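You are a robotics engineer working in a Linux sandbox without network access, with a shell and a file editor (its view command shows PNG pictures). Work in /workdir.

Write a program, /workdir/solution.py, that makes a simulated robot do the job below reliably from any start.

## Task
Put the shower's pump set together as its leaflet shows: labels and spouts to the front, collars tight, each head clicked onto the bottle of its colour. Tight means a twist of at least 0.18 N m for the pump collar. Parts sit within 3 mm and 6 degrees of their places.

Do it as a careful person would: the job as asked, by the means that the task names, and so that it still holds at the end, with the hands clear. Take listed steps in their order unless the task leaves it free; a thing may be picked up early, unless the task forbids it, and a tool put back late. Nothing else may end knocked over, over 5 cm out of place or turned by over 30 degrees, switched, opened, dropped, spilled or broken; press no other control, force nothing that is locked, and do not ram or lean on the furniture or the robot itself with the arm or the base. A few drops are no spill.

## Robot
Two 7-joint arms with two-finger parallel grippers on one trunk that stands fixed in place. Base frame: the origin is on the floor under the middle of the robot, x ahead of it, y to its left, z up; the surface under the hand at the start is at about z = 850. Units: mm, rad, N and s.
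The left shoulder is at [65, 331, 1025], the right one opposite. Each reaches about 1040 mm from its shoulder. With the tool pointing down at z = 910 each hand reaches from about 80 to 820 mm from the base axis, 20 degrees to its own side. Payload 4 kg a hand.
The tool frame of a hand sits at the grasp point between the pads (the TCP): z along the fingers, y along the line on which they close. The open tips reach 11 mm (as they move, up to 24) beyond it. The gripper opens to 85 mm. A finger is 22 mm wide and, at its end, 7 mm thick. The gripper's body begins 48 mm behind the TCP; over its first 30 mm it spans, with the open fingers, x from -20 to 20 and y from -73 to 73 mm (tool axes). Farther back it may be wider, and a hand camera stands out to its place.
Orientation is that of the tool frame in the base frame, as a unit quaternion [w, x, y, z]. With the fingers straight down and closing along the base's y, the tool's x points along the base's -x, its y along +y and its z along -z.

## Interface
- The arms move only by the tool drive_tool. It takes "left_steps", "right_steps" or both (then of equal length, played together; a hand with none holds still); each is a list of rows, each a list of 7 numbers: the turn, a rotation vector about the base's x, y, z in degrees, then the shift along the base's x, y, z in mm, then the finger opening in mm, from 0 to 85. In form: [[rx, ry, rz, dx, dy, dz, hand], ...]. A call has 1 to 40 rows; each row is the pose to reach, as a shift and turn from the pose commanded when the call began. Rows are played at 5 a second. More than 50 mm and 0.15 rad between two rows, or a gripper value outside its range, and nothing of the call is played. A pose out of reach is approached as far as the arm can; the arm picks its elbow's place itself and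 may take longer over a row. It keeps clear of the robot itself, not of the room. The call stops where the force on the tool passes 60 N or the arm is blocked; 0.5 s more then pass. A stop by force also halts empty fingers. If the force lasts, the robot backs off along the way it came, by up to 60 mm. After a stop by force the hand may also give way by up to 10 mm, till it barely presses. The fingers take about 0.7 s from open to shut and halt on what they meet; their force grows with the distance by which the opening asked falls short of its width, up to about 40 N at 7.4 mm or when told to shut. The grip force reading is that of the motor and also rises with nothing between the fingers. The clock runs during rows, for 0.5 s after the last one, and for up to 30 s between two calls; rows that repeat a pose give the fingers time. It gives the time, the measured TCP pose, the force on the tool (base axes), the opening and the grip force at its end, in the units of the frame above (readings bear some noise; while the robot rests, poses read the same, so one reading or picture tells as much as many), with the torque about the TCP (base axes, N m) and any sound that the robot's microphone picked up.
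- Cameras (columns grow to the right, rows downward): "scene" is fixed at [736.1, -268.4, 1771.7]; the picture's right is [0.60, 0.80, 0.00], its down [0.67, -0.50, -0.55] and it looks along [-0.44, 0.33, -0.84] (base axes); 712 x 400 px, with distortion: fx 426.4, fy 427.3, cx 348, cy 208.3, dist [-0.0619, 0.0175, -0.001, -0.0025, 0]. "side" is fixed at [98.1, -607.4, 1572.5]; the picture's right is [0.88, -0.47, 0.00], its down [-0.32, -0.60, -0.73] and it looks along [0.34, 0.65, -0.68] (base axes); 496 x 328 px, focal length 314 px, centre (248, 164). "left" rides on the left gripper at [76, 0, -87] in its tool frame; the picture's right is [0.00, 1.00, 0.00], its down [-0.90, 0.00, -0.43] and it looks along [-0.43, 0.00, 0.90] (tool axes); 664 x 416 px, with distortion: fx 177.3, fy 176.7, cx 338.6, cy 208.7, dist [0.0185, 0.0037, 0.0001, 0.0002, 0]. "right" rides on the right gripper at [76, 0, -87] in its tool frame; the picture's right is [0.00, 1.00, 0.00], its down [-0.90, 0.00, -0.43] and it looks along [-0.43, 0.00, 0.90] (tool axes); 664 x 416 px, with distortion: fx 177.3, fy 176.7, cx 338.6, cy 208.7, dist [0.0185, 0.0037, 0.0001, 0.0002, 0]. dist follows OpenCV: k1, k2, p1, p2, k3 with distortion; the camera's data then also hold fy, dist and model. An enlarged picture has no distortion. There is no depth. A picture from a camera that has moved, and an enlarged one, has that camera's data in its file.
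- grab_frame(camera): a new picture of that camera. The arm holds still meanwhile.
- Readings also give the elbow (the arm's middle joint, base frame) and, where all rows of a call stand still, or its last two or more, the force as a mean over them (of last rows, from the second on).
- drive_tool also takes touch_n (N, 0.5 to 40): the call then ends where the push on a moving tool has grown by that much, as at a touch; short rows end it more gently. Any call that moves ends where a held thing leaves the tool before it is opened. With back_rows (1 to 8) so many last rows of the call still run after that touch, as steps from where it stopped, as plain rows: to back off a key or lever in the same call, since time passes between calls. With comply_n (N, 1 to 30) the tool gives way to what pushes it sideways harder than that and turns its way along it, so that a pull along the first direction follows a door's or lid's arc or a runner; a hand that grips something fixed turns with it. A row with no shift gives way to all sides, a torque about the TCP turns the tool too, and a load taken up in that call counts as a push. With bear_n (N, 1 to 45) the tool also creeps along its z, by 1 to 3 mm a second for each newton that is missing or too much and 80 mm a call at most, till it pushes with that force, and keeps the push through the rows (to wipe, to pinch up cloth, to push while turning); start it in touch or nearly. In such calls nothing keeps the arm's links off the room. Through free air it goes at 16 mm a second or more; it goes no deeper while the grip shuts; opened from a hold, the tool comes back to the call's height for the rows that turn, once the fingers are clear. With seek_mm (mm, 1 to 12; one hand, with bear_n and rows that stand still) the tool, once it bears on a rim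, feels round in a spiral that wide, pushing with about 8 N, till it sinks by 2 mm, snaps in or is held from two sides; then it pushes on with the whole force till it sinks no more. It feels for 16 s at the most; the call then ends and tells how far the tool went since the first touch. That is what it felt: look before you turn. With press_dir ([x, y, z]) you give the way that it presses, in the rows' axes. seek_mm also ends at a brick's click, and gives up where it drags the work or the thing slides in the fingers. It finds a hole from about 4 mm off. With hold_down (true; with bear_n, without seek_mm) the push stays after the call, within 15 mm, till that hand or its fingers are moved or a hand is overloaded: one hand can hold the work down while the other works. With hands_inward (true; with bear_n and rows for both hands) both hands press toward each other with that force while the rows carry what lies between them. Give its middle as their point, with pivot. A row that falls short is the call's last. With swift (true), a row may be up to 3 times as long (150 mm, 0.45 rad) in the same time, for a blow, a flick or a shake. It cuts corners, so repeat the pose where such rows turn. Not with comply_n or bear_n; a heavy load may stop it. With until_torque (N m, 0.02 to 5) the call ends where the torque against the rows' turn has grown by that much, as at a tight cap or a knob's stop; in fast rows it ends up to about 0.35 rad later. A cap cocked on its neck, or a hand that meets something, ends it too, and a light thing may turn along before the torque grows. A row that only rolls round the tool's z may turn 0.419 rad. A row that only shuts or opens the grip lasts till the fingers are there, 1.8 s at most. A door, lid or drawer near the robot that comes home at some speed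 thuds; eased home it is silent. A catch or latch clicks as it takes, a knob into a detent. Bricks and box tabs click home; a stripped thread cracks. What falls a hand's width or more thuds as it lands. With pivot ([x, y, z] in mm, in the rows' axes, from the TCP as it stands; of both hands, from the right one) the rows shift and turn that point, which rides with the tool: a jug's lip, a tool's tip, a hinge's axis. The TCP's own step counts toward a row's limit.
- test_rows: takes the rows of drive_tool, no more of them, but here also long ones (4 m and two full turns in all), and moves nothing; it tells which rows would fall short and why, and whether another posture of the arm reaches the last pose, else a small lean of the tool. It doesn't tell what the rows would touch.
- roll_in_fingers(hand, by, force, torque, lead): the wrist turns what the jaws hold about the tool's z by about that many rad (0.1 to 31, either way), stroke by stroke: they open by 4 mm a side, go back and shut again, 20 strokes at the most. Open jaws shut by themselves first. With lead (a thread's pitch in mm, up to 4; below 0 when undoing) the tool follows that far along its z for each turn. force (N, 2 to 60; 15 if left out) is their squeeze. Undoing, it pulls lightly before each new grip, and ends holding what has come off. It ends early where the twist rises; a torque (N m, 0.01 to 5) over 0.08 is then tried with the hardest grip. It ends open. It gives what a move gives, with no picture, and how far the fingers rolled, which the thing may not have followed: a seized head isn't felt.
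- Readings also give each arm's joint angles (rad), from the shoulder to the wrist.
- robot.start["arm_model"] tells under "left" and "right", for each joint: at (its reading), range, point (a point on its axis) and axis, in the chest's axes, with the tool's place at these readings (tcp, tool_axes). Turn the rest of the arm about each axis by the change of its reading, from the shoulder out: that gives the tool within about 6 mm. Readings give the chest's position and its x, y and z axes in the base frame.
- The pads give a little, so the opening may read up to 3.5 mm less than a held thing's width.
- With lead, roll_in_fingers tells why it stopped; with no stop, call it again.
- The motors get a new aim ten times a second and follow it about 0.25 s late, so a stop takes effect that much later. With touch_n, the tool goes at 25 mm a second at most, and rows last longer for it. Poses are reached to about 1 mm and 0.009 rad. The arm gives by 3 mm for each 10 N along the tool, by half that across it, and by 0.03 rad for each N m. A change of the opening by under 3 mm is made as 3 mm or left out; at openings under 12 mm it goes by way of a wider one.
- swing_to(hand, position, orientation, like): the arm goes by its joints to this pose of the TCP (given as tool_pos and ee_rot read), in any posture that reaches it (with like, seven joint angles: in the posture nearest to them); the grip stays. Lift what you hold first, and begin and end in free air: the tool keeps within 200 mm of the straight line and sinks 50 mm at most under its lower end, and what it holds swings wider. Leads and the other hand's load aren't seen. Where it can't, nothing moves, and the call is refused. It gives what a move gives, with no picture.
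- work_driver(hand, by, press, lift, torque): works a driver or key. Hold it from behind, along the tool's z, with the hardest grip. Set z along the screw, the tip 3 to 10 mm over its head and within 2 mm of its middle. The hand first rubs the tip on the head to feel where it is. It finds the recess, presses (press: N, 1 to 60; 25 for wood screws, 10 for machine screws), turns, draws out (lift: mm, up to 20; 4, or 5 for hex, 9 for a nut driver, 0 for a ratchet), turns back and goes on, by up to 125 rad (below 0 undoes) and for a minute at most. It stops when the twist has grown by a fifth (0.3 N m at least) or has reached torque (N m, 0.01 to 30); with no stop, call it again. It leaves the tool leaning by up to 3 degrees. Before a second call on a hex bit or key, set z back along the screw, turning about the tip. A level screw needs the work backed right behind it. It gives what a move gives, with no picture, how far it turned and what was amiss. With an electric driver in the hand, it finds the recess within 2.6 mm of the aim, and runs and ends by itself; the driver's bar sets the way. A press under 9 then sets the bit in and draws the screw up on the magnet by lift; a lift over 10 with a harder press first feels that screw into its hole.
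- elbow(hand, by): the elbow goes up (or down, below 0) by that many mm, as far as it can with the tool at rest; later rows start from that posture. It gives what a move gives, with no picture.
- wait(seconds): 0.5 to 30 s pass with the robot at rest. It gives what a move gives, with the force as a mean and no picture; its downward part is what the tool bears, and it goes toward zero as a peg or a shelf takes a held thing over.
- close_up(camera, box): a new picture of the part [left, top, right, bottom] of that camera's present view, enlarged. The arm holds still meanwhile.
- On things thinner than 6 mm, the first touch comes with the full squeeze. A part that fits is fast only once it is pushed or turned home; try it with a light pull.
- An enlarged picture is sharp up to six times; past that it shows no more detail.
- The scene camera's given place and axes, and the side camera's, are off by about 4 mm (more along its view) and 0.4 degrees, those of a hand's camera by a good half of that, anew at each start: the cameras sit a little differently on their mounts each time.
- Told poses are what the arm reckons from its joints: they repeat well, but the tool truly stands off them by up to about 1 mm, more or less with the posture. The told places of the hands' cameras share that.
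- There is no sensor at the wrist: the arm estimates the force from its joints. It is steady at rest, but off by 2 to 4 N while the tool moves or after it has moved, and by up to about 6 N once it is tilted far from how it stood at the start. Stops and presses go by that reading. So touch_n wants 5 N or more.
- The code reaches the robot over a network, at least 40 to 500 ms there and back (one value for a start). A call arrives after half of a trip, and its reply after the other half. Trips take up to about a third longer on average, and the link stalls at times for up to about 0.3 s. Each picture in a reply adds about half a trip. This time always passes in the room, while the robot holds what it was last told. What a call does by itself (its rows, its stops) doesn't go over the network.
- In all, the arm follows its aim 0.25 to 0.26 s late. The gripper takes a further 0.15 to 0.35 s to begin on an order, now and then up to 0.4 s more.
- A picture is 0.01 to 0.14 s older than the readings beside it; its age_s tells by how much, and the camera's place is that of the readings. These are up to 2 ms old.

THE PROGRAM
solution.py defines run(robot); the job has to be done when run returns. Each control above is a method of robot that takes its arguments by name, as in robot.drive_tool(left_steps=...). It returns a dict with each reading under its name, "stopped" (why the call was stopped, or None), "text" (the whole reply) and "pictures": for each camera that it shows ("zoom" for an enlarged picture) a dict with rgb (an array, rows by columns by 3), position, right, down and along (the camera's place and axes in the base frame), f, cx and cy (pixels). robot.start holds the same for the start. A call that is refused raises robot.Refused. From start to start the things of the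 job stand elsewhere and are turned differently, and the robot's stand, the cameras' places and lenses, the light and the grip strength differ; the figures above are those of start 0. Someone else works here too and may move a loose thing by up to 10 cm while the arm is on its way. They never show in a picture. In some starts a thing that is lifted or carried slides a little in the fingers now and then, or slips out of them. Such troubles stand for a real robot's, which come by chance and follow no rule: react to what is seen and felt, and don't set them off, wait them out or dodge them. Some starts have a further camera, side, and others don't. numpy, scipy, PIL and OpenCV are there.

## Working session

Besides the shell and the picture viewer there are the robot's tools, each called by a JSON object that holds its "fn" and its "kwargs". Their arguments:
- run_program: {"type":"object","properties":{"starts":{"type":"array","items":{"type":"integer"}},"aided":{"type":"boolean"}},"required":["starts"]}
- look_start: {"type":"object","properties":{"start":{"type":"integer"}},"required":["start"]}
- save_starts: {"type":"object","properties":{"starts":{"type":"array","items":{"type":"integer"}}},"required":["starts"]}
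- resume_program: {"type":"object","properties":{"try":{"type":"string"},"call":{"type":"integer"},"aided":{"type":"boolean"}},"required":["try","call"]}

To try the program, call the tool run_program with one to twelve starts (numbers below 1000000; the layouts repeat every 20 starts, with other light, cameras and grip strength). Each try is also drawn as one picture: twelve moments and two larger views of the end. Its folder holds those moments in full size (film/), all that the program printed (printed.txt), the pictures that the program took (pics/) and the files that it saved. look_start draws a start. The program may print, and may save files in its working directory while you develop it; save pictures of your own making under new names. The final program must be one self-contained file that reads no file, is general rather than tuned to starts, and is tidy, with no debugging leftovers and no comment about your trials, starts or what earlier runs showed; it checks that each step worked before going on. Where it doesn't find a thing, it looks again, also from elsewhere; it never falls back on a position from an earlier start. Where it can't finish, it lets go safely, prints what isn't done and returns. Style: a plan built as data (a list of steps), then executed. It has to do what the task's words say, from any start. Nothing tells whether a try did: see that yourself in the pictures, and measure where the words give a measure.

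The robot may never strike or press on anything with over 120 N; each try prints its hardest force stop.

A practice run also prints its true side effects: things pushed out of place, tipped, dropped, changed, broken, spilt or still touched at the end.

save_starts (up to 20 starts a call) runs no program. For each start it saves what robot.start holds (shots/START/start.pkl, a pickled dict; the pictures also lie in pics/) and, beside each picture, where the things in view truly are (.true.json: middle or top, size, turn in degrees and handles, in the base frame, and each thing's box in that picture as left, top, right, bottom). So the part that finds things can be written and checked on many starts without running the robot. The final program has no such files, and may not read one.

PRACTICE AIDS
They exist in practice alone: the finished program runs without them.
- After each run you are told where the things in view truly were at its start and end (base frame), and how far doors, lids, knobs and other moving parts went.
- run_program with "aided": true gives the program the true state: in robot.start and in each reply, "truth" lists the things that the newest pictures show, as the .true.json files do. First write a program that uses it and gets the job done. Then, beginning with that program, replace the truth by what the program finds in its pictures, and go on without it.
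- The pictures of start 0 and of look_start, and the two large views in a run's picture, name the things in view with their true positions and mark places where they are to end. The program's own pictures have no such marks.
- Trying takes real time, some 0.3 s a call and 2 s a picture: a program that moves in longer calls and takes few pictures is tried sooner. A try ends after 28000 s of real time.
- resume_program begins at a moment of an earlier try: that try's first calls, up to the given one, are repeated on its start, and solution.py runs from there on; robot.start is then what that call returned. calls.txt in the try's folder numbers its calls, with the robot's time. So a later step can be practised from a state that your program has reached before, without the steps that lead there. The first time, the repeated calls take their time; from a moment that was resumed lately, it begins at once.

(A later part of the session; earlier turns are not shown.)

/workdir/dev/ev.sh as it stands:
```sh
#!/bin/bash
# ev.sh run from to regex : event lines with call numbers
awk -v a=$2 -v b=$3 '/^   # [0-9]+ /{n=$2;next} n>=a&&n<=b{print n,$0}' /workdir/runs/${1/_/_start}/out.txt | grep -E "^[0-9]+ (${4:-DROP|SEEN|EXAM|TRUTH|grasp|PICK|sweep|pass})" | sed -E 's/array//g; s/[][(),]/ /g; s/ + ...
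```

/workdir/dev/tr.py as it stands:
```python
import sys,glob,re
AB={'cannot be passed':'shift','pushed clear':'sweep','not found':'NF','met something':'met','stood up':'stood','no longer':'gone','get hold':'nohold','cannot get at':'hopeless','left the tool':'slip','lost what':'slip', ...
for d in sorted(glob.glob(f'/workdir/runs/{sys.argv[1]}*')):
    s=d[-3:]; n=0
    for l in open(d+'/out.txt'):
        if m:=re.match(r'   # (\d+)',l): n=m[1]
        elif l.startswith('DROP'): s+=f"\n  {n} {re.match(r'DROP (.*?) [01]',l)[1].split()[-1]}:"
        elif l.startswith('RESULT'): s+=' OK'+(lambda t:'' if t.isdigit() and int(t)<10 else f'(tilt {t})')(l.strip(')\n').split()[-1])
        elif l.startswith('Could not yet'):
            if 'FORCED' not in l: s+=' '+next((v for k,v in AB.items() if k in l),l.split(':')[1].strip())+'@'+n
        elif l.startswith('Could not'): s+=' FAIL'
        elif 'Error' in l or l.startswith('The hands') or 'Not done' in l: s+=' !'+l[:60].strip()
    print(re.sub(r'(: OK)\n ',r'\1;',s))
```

{"fn": "run_program", "kwargs": {"starts": [121,123,124,127,128,132,135,137], "aided": true}}

```text
start 121: the program ran to its end; ended at 3355 s after 1365 calls; force stops 0; side effects: none; picture: runs/041_start121/film.png
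truly, at the start (base frame, mm): shower caddy base middle [370.0, 72.0, 872.0], turned -90.0 degrees; pump barrel middle [351.0, 249.0, 910.0], turned -90.0 degrees; pump spring middle [235.0, -147.0, 866.0], turned 173.0 degrees; pump piston middle [217.0, -202.0, 872.0], turned -136.0 degrees; empty shampoo bottle middle [432.0, 340.0, 912.0], turned -90.0 degrees; pump barrel middle [350.0, 311.0, 910.0], turned -90.0 degrees; pump spring middle [320.0, -243.0, 866.0], turned 66.0 degrees; pump piston middle [270.0, -328.0, 877.0], turned 138.0 degrees; empty conditioner bottle middle [432.0, 426.0, 912.0], turned -90.0 degrees; pump barrel middle [351.0, 374.0, 910.0], turned -90.0 degrees; pump spring middle [430.0, -400.0, 861.0], turned -158.0 degrees; pump piston middle [318.0, -347.0, 877.0], turned 26.0 degrees; empty body wash bottle middle [415.0, 255.0, 912.0], turned -164.0 degrees; refill funnel middle [237.0, 146.0, 878.0], turned -36.0 degrees; bottle brush middle [272.0, 360.0, 908.0], turned -90.0 degrees; pump collar middle [364.0, -170.0, 865.0], turned -90.0 degrees
truly, at the end (base frame, mm): shower caddy base middle [370.0, 72.0, 872.0], turned -90.0 degrees; pump barrel middle [351.0, 248.0, 910.0], turned -79.0 degrees; pump spring middle [235.0, -147.0, 866.0], turned 173.0 degrees; pump piston middle [217.0, -202.0, 872.0], turned -136.0 degrees; empty shampoo bottle middle [394.0, 149.0, 925.0], turned -91.0 degrees; pump barrel middle [394.0, 72.0, 929.0], turned -88.0 degrees; pump spring middle [321.0, 280.0, 861.0], turned 45.0 degrees; pump piston middle [270.0, -328.0, 877.0], turned 138.0 degrees; empty conditioner bottle middle [394.0, 72.0, 925.0], turned -91.0 degrees; pump barrel middle [394.0, 149.0, 929.0], turned -93.0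 degrees; pump spring middle [430.0, -400.0, 861.0], turned -158.0 degrees; pump piston middle [372.0, -2.0, 873.0], turned 161.0 degrees; empty body wash bottle middle [298.0, 159.0, 892.0], turned -146.0 degrees; refill funnel middle [237.0, 146.0, 878.0], turned -36.0 degrees; bottle brush middle [272.0, 360.0, 908.0], turned -90.0 degrees; pump collar middle [393.0, -7.0, 879.0], turned 86.0 degrees

start 123: the program ran to its end; ended at 3175 s after 1426 calls; force stops 0; side effects: pump collar on the floor; picture: runs/041_start123/film.png
truly, at the start (base frame, mm): shower caddy base middle [447.0, 134.0, 872.0], turned -18.0 degrees; pump barrel middle [451.0, 299.0, 910.0], turned -90.0 degrees; pump spring middle [319.0, -79.0, 861.0], turned 146.0 degrees; pump piston middle [374.0, -208.0, 877.0], turned -23.0 degrees; empty shampoo bottle middle [532.0, 390.0, 912.0], turned -90.0 degrees; pump barrel middle [450.0, 361.0, 910.0], turned -90.0 degrees; pump spring middle [585.0, -182.0, 861.0], turned 23.0 degrees; pump piston middle [401.0, -70.0, 872.0], turned -150.0 degrees; empty conditioner bottle middle [532.0, 476.0, 912.0], turned -90.0 degrees; pump barrel middle [451.0, 424.0, 910.0], turned -90.0 degrees; pump spring middle [389.0, -291.0, 866.0], turned 51.0 degrees; pump piston middle [469.0, -311.0, 877.0], turned 33.0 degrees; empty body wash bottle middle [532.0, 304.0, 912.0], turned -90.0 degrees; refill funnel middle [320.0, 370.0, 878.0], turned -114.0 degrees; bottle brush middle [372.0, 410.0, 908.0], turned -90.0 degrees; pump collar middle [464.0, -120.0, 865.0], turned -90.0 degrees
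truly, at the end (base frame, mm): shower caddy base middle [451.0, 137.0, 872.0], turned -21.0 degrees; pump barrel middle [537.0, 196.0, 858.0], turned 77.0 degrees; pump spring middle [319.0, -79.0, 861.0], turned 146.0 degrees; pump piston middle [374.0, -208.0, 877.0], turned -23.0 degrees; empty shampoo bottle middle [375.0, 184.0, 918.0], turned -55.0 degrees; pump barrel middle [451.0, 360.0, 910.0], turned -90.0 degrees; pump spring middle [585.0, -182.0, 861.0], turned 23.0 degrees; pump piston middle [401.0, -70.0, 872.0], turned -150.0 degrees; empty conditioner bottle middle [459.0, 160.0, 925.0], turned -21.0 degrees; pump barrel middle [459.0, 161.0, 929.0], turned -89.0 degrees; pump spring middle [390.0, -268.0, 866.0], turned -95.0 degrees; pump piston middle [359.0, -268.0, 877.0], turned -107.0 degrees; empty body wash bottle middle [530.0, 132.0, 925.0], turned -21.0 degrees; refill funnel middle [320.0, 370.0, 878.0], turned -114.0 degrees; bottle brush middle [372.0, 410.0, 908.0], turned -90.0 degrees; pump collar middle [464.0, -120.0, 865.0], turned -90.0 degrees

start 124: the program ran to its end; ended at 2776 s after 1250 calls; force stops 0; side effects: pump spring is still touched; picture: runs/041_start124/film.png
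truly, at the start (base frame, mm): shower caddy base middle [396.0, -57.0, 872.0], turned -45.0 degrees; pump barrel middle [401.0, 149.0, 910.0], turned -90.0 degrees; pump spring middle [534.0, -337.0, 861.0], turned 41.0 degrees; pump piston middle [314.0, -438.0, 877.0], turned -62.0 degrees; empty shampoo bottle middle [482.0, 240.0, 912.0], turned -90.0 degrees; pump barrel middle [400.0, 212.0, 910.0], turned -90.0 degrees; pump spring middle [456.0, -222.0, 861.0], turned 137.0 degrees; pump piston middle [346.0, -249.0, 877.0], turned -141.0 degrees; empty conditioner bottle middle [482.0, 326.0, 912.0], turned -90.0 degrees; pump barrel middle [401.0, 275.0, 910.0], turned -90.0 degrees; pump spring middle [506.0, -448.0, 866.0], turned -99.0 degrees; pump piston middle [369.0, -425.0, 877.0], turned -55.0 degrees; empty body wash bottle middle [482.0, 154.0, 912.0], turned -90.0 degrees; refill funnel middle [283.0, 163.0, 883.0], turned -15.0 degrees; bottle brush middle [322.0, 260.0, 908.0], turned -90.0 degrees; pump collar middle [413.0, -255.0, 865.0], turned 31.0 degrees
truly, at the end (base frame, mm): shower caddy base middle [396.0, -57.0, 872.0], turned -45.0 degrees; pump barrel middle [412.0, -40.0, 929.0], turned -95.0 degrees; pump spring middle [534.0, -337.0, 861.0], turned 41.0 degrees; pump piston middle [314.0, -438.0, 877.0], turned -62.0 degrees; empty shampoo bottle middle [359.0, 14.0, 925.0], turned -45.0 degrees; pump barrel middle [358.0, 13.0, 929.0], turned -92.0 degrees; pump spring middle [133.0, -75.0, 746.0], turned 91.0 degrees; pump piston middle [346.0, -249.0, 877.0], turned -141.0 degrees; empty conditioner bottle middle [412.0, -40.0, 925.0], turned -45.0 degrees; pump barrel middle [466.0, -94.0, 929.0], turned 95.0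 degrees; pump spring middle [438.0, -68.0, 898.0], turned 176.0 degrees; pump piston middle [429.0, 177.0, 877.0], turned 123.0 degrees; empty body wash bottle middle [466.0, -95.0, 925.0], turned -45.0 degrees; refill funnel middle [301.0, 152.0, 868.0], turned -129.0 degrees; bottle brush middle [322.0, 260.0, 908.0], turned 171.0 degrees; pump collar middle [413.0, -255.0, 865.0], turned 31.0 degrees

start 127: the program ran to its end; ended at 3188 s after 1415 calls; force stops 0; side effects: none; picture: runs/041_start127/film.png
truly, at the start (base frame, mm): shower caddy base middle [375.0, 54.0, 872.0], turned 56.0 degrees; pump barrel middle [351.0, 249.0, 910.0], turned -90.0 degrees; pump spring middle [301.0, -256.0, 866.0], turned -90.0 degrees; pump piston middle [271.0, -322.0, 877.0], turned 28.0 degrees; empty shampoo bottle middle [432.0, 340.0, 912.0], turned -90.0 degrees; pump barrel middle [350.0, 311.0, 910.0], turned -90.0 degrees; pump spring middle [327.0, -120.0, 861.0], turned 87.0 degrees; pump piston middle [277.0, -388.0, 877.0], turned 143.0 degrees; empty conditioner bottle middle [432.0, 426.0, 912.0], turned -90.0 degrees; pump barrel middle [351.0, 375.0, 910.0], turned -90.0 degrees; pump spring middle [277.0, -226.0, 866.0], turned 129.0 degrees; pump piston middle [292.0, -352.0, 877.0], turned -48.0 degrees; empty body wash bottle middle [432.0, 254.0, 912.0], turned -90.0 degrees; refill funnel middle [206.0, 203.0, 878.0], turned -48.0 degrees; bottle brush middle [272.0, 360.0, 908.0], turned -90.0 degrees; pump collar middle [361.0, -180.0, 865.0], turned -88.0 degrees
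truly, at the end (base frame, mm): shower caddy base middle [369.0, 56.0, 872.0], turned 54.0 degrees; pump barrel middle [349.0, 70.0, 929.0], turned -97.0 degrees; pump spring middle [332.0, -26.0, 879.0], turned 173.0 degrees; pump piston middle [354.0, 5.0, 873.0], turned -22.0 degrees; empty shampoo bottle middle [305.0, 9.0, 925.0], turned 52.0 degrees; pump barrel middle [304.0, 10.0, 929.0], turned -92.0 degrees; pump spring middle [327.0, -120.0, 861.0], turned 87.0 degrees; pump piston middle [277.0, -388.0, 877.0], turned 143.0 degrees; empty conditioner bottle middle [349.0, 70.0, 925.0], turned 54.0 degrees; pump barrel middle [350.0, 374.0, 910.0], turned -90.0 degrees; pump spring middle [277.0, -226.0, 866.0], turned 129.0 degrees; pump piston middle [292.0, -352.0, 877.0], turned -48.0 degrees; empty body wash bottle middle [291.0, 160.0, 880.0], turned -90.0 degrees; refill funnel middle [206.0, 203.0, 878.0], turned -48.0 degrees; bottle brush middle [272.0, 360.0, 908.0], turned -90.0 degrees; pump collar middle [407.0, 27.0, 878.0], turned -72.0 degrees

start 128: the program ran to its end; ended at 2845 s after 1222 calls; force stops 1, the hardest at 72 N; side effects: pump barrel is still touched; picture: runs/041_start128/film.png
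truly, at the start (base frame, mm): shower caddy base middle [378.0, -9.0, 872.0], turned 162.0 degrees; pump barrel middle [401.0, 199.0, 910.0], turned -90.0 degrees; pump spring middle [503.0, -405.0, 866.0], turned 161.0 degrees; pump piston middle [379.0, -398.0, 877.0], turned 42.0 degrees; empty shampoo bottle middle [482.0, 290.0, 912.0], turned -90.0 degrees; pump barrel middle [400.0, 261.0, 910.0], turned -90.0 degrees; pump spring middle [293.0, -364.0, 866.0], turned -59.0 degrees; pump piston middle [379.0, -269.0, 877.0], turned 83.0 degrees; empty conditioner bottle middle [482.0, 376.0, 912.0], turned -90.0 degrees; pump barrel middle [401.0, 324.0, 910.0], turned -90.0 degrees; pump spring middle [533.0, -257.0, 861.0], turned 78.0 degrees; pump piston middle [335.0, -285.0, 877.0], turned -44.0 degrees; empty body wash bottle middle [482.0, 204.0, 912.0], turned -90.0 degrees; refill funnel middle [304.0, 193.0, 883.0], turned 0.0 degrees; bottle brush middle [322.0, 310.0, 908.0], turned -90.0 degrees; pump collar middle [414.0, -220.0, 865.0], turned -90.0 degrees
truly, at the end (base frame, mm): shower caddy base middle [378.0, -9.0, 872.0], turned 162.0 degrees; pump barrel middle [172.0, -199.0, 748.0], turned -95.0 degrees; pump spring middle [463.0, 227.0, 866.0], turned 119.0 degrees; pump piston middle [380.0, -398.0, 877.0], turned -111.0 degrees; empty shampoo bottle middle [443.0, -55.0, 925.0], turned 161.0 degrees; pump barrel middle [443.0, -55.0, 929.0], turned -91.0 degrees; pump spring middle [294.0, -364.0, 866.0], turned -59.0 degrees; pump piston middle [380.0, -268.0, 877.0], turned 84.0 degrees; empty conditioner bottle middle [370.0, -31.0, 925.0], turned 162.0 degrees; pump barrel middle [370.0, -31.0, 929.0], turned -92.0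 degrees; pump spring middle [533.0, -257.0, 861.0], turned 78.0 degrees; pump piston middle [336.0, -284.0, 877.0], turned -44.0 degrees; empty body wash bottle middle [299.0, -7.0, 925.0], turned -18.0 degrees; refill funnel middle [303.0, 193.0, 883.0], turned 132.0 degrees; bottle brush middle [342.0, 257.0, 908.0], turned 162.0 degrees; pump collar middle [415.0, -219.0, 865.0], turned 138.0 degrees

start 132: the program ran to its end; ended at 3346 s after 1376 calls; force stops 0; side effects: none; picture: runs/041_start132/film.png
truly, at the start (base frame, mm): shower caddy base middle [409.0, -39.0, 872.0], turned -95.0 degrees; pump barrel middle [399.0, 160.0, 910.0], turned -90.0 degrees; pump spring middle [295.0, -298.0, 866.0], turned 9.0 degrees; pump piston middle [393.0, -222.0, 872.0], turned 34.0 degrees; empty shampoo bottle middle [480.0, 252.0, 912.0], turned -90.0 degrees; pump barrel middle [398.0, 222.0, 910.0], turned -90.0 degrees; pump spring middle [519.0, -221.0, 861.0], turned 124.0 degrees; pump piston middle [470.0, -253.0, 877.0], turned -176.0 degrees; empty conditioner bottle middle [479.0, 338.0, 912.0], turned -90.0 degrees; pump barrel middle [399.0, 286.0, 910.0], turned -90.0 degrees; pump spring middle [313.0, -441.0, 866.0], turned -118.0 degrees; pump piston middle [421.0, -480.0, 877.0], turned -112.0 degrees; empty body wash bottle middle [480.0, 166.0, 912.0], turned -90.0 degrees; refill funnel middle [275.0, 54.0, 878.0], turned 151.0 degrees; bottle brush middle [320.0, 271.0, 908.0], turned -90.0 degrees; pump collar middle [414.0, -270.0, 865.0], turned -90.0 degrees
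truly, at the end (base frame, mm): shower caddy base middle [409.0, -39.0, 872.0], turned -95.0 degrees; pump barrel middle [425.0, -117.0, 929.0], turned 163.0 degrees; pump spring middle [295.0, -298.0, 866.0], turned 9.0 degrees; pump piston middle [387.0, -223.0, 872.0], turned 55.0 degrees; empty shampoo bottle middle [438.0, 35.0, 925.0], turned -95.0 degrees; pump barrel middle [439.0, 35.0, 929.0], turned -86.0 degrees; pump spring middle [519.0, -221.0, 861.0], turned 124.0 degrees; pump piston middle [470.0, -253.0, 877.0], turned -176.0 degrees; empty conditioner bottle middle [432.0, -41.0, 925.0], turned -94.0 degrees; pump barrel middle [432.0, -41.0, 929.0], turned -91.0 degrees; pump spring middle [459.0, 191.0, 866.0], turned -160.0 degrees; pump piston middle [422.0, -480.0, 877.0], turned 148.0 degrees; empty body wash bottle middle [425.0, -117.0, 925.0], turned -95.0 degrees; refill funnel middle [301.0, 75.0, 863.0], turned -34.0 degrees; bottle brush middle [316.0, 274.0, 908.0], turned -90.0 degrees; pump collar middle [430.0, -78.0, 907.0], turned 18.0 degrees

start 135: the program ran to its end; ended at 3672 s after 1433 calls; force stops 0; side effects: none; picture: runs/041_start135/film.png
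truly, at the start (base frame, mm): shower caddy base middle [379.0, 65.0, 872.0], turned 71.0 degrees; pump barrel middle [401.0, 249.0, 910.0], turned -90.0 degrees; pump spring middle [375.0, -379.0, 866.0], turned -31.0 degrees; pump piston middle [266.0, -227.0, 872.0], turned -141.0 degrees; empty shampoo bottle middle [482.0, 340.0, 912.0], turned -90.0 degrees; pump barrel middle [400.0, 311.0, 910.0], turned -90.0 degrees; pump spring middle [533.0, -155.0, 861.0], turned 156.0 degrees; pump piston middle [328.0, -253.0, 877.0], turned 175.0 degrees; empty conditioner bottle middle [482.0, 426.0, 912.0], turned -90.0 degrees; pump barrel middle [401.0, 374.0, 910.0], turned -90.0 degrees; pump spring middle [340.0, -319.0, 866.0], turned -59.0 degrees; pump piston middle [421.0, -207.0, 877.0], turned -168.0 degrees; empty body wash bottle middle [471.0, 261.0, 912.0], turned 80.0 degrees; refill funnel middle [269.0, 352.0, 878.0], turned -120.0 degrees; bottle brush middle [322.0, 360.0, 908.0], turned -90.0 degrees; pump collar middle [414.0, -170.0, 865.0], turned -90.0 degrees
truly, at the end (base frame, mm): shower caddy base middle [379.0, 65.0, 872.0], turned 71.0 degrees; pump barrel middle [356.0, 73.0, 929.0], turned -76.0 degrees; pump spring middle [375.0, -379.0, 866.0], turned -31.0 degrees; pump piston middle [266.0, -227.0, 872.0], turned -141.0 degrees; empty shampoo bottle middle [332.0, 0.0, 925.0], turned 71.0 degrees; pump barrel middle [331.0, 1.0, 929.0], turned -91.0 degrees; pump spring middle [533.0, -155.0, 861.0], turned 156.0 degrees; pump piston middle [421.0, -206.0, 877.0], turned 98.0 degrees; empty conditioner bottle middle [357.0, 72.0, 925.0], turned 71.0 degrees; pump barrel middle [402.0, 374.0, 910.0], turned -80.0 degrees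; pump spring middle [341.0, -289.0, 866.0], turned 69.0 degrees; pump piston middle [196.0, -77.0, 51.0], turned -119.0 degrees; empty body wash bottle middle [363.0, 357.0, 881.0], turned -176.0 degrees; refill funnel middle [269.0, 352.0, 878.0], turned -120.0 degrees; bottle brush middle [312.0, 251.0, 908.0], turned 67.0 degrees; pump collar middle [371.0, 137.0, 878.0], turned 103.0 degrees

start 137: the program ran to its end; ended at 3014 s after 1353 calls; force stops 0; side effects: none; picture: runs/041_start137/film.png
truly, at the start (base frame, mm): shower caddy base middle [532.0, 123.0, 872.0], turned 92.0 degrees; pump barrel middle [451.0, 299.0, 910.0], turned -90.0 degrees; pump spring middle [368.0, -252.0, 866.0], turned 83.0 degrees; pump piston middle [443.0, -314.0, 877.0], turned -47.0 degrees; empty shampoo bottle middle [532.0, 390.0, 912.0], turned -90.0 degrees; pump barrel middle [450.0, 361.0, 910.0], turned -90.0 degrees; pump spring middle [373.0, -90.0, 866.0], turned 24.0 degrees; pump piston middle [334.0, -288.0, 877.0], turned -123.0 degrees; empty conditioner bottle middle [532.0, 476.0, 912.0], turned -90.0 degrees; pump barrel middle [451.0, 424.0, 910.0], turned -90.0 degrees; pump spring middle [492.0, -298.0, 866.0], turned 178.0 degrees; pump piston middle [581.0, -340.0, 872.0], turned -118.0 degrees; empty body wash bottle middle [540.0, 318.0, 912.0], turned -173.0 degrees; refill funnel middle [366.0, 173.0, 878.0], turned 98.0 degrees; bottle brush middle [372.0, 410.0, 908.0], turned -90.0 degrees; pump collar middle [477.0, -114.0, 865.0], turned 81.0 degrees
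truly, at the end (base frame, mm): shower caddy base middle [532.0, 123.0, 872.0], turned 92.0 degrees; pump barrel middle [508.0, 122.0, 929.0], turned -94.0 degrees; pump spring middle [124.0, 114.0, 52.0], turned -9.0 degrees; pump piston middle [362.0, -268.0, 877.0], turned -156.0 degrees; empty shampoo bottle middle [511.0, 45.0, 925.0], turned 92.0 degrees; pump barrel middle [511.0, 46.0, 929.0], turned -93.0 degrees; pump spring middle [373.0, -90.0, 866.0], turned 24.0 degrees; pump piston middle [334.0, -288.0, 877.0], turned -123.0 degrees; empty conditioner bottle middle [509.0, 122.0, 925.0], turned 91.0 degrees; pump barrel middle [505.0, 199.0, 929.0], turned 82.0 degrees; pump spring middle [492.0, -298.0, 866.0], turned 178.0 degrees; pump piston middle [581.0, -340.0, 872.0], turned -118.0 degrees; empty body wash bottle middle [505.0, 198.0, 925.0], turned 92.0 degrees; refill funnel middle [437.0, 333.0, 868.0], turned 106.0 degrees; bottle brush middle [369.0, 385.0, 864.0], turned -151.0 degrees; pump collar middle [474.0, -115.0, 865.0], turned 81.0 degrees
```

```bash
cd /workdir && sed -i "s/'' if t.isdigit() and int(t)<10/'' if not t.isdigit() or int(t)<10/" dev/tr.py && python dev/tr.py 041 | sed 's/(tilt 1[78][0-9])/^/g'
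```

```text
121
  113 bottle: shift@149 stood@197 stood@248 stood@300 stood@352 FAIL
  412 spring: shift@465 gone@499 gone@532 gone@565 gone@601 gone@635 FAIL
  650 piston: short@704 short@714 OK
  755 piston: met@787 met@820 met@855 met@886 met@921 met@953 FAIL
  964 collar: NF@1192 FAIL
  1205 head: met@1240 sweep@1270 sweep@1300 sweep@1330 met@1363 FAIL FAIL FAIL
123 the caddy does not show where it was.@122
  177 bottle: stood@227 OK the orange bottle does not show where it was.@300 the orange bottle does not show where it was.@348 the orange bottle does not show where it was.@395 the orange bottle does not show where it was.@442 the orange bottle does not show where it was.@492 the orange bottle does not show where it was.@539 the orange bottle does not show where it was.@586 FAIL
  621 barrel: sweep@649 sweep@677 sweep@705 sweep@733 sweep@763 sweep@791 FAIL
  804 spring: shift@843 OK^
  893 spring: OK STOP@947 short@951 STOP@961
  999 spring: OK; 1066 piston: OK; 1105 piston: OK; 1175 collar: OK; 1226 collar: NF@1425 FAIL FAIL FAIL FAIL
124
  112 bottle: met@139 nohold@180 OK
  282 barrel: OK; 350 spring: OK; 392 spring: OK; 449 spring: NF@616 FAIL
  629 piston: OK; 679 piston: sweep@714 OK
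  780 collar: NF@963 FAIL
  975 head: OK; 1027 head: OK; 1097 brush: OK; 1160 funnel: shift@1196 OK
127 the orange bottle does not show in its place.@84
  175 bottle: stood@226 stood@278 stood@332 stood@382 FAIL
  441 spring: short@493 short@503 OK
  544 spring: met@576 met@607 met@638 met@669 met@700 met@731 FAIL
  744 piston: OK short@794
  798 piston: met@834 met@865 met@898 met@929 met@960 FAIL
  971 collar: gone@1022 OK
  1119 collar: met@1159 gone@1192 met@1224 nohold@1273 short@1413 FAIL FAIL FAIL FAIL
128 slip@62
  137 bottle: STOP@185 OK gone@252
  284 barrel: NF@401 FAIL
  412 spring: shift@449 OK^
  501 spring: shift@539 OK
  591 spring: OK^
  657 piston: OK STOP@708
  711 piston: shift@754 OK
  821 collar: OK; 869 collar: OK; 935 head: OK; 970 head: OK; 1031 brush: shift@1067 slip@1099 OK
  1165 funnel: OK
132
  115 bottle: stood@164 OK gone@215 gone@280
  311 barrel: OK; 376 spring: sweep@409 OK short@460
  464 spring: OK; 515 spring: sweep@547 shift@585 OK
  651 piston: sweep@683 sweep@713 OK
  762 piston: shift@811 met@841 met@870 OK
  931 collar: NF@1152 FAIL
  1165 head: OK; 1220 head: sweep@1252 met@1286 met@1320 hopeless@1349 hopeless@1375 FAIL FAIL FAIL
135
  123 bottle: stood@176 met@206 slip@247 shift@249 stood@301 shift@345 FAIL gone@351
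  438 spring: OK; 540 spring: shift@577 OK
  628 spring: OK^
  693 piston: OK; 730 piston: met@762 met@793 met@824 OK
  889 collar: met@924 met@1012 gone@1047 met@1081 met@1211 FAIL
  1227 head: OK; 1276 head: OK; 1341 brush: OK FAIL
137
  120 bottle: OK; 224 barrel: OK; 284 spring: NF@447 FAIL
  459 piston: sweep@492 sweep@524 sweep@556 sweep@585 sweep@617 OK STOP@670 short@681
  717 piston: OK; 786 collar: OK; 835 collar: OK; 925 head: sweep@1008 shift@1046 OK
  1097 head: OK; 1163 brush: OK; 1228 funnel: STOP@1268 STOP@1273 STOP@1278 shift@1286 nohold@1318 nohold@1351 FAIL
```

```bash
cd /workdir; ls; wc -l src/*.py
```

```text
build.sh
dev
ed.py
final.py
mont.py
old
pics
runs
shots
solution.py
src
start0
v
   255 src/10_geometry.py
   124 src/20_shapes.py
   327 src/30_vision.py
   298 src/35_things.py
   212 src/40_arm.py
   186 src/50_survey.py
   366 src/55_hands.py
   307 src/60_fitter.py
    92 src/70_plan.py
  2167 total
```

```bash
cd /workdir; dev/ev.sh 041_123 0 135 | cut -c1-200 | head -50; echo ------; dev/ev.sh 041_127 0 100 | cut -c1-200 | head -40
```

```text
61 grasp left 0.7 108 -0. 0. 124 lean -0. -0. yaw 36
64 PICK orange bottle 531 389 854 lean -0.14 0.07 yaw -89 moved 0.21 -0.13 -0.02 0.86
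84 grasp left 0.7 108 -0. 0. 124 lean -0. -0. yaw 36
87 PICK green bottle 531 475 854 lean -0.08 0.08 yaw -89 moved 0.32 -0.65 -0.01 0.87
131 SEEN green bottle 530 475 911 1.05
------
56 grasp left 1.5 108 0. 0. 124 lean -0. 0. yaw -36
59 PICK orange bottle 431 340 855 lean -0.21 0.1 yaw -90 moved -0.37 -0.04 0.04 0.84
97 SEEN orange bottle 302 8.39 922 0.98
```

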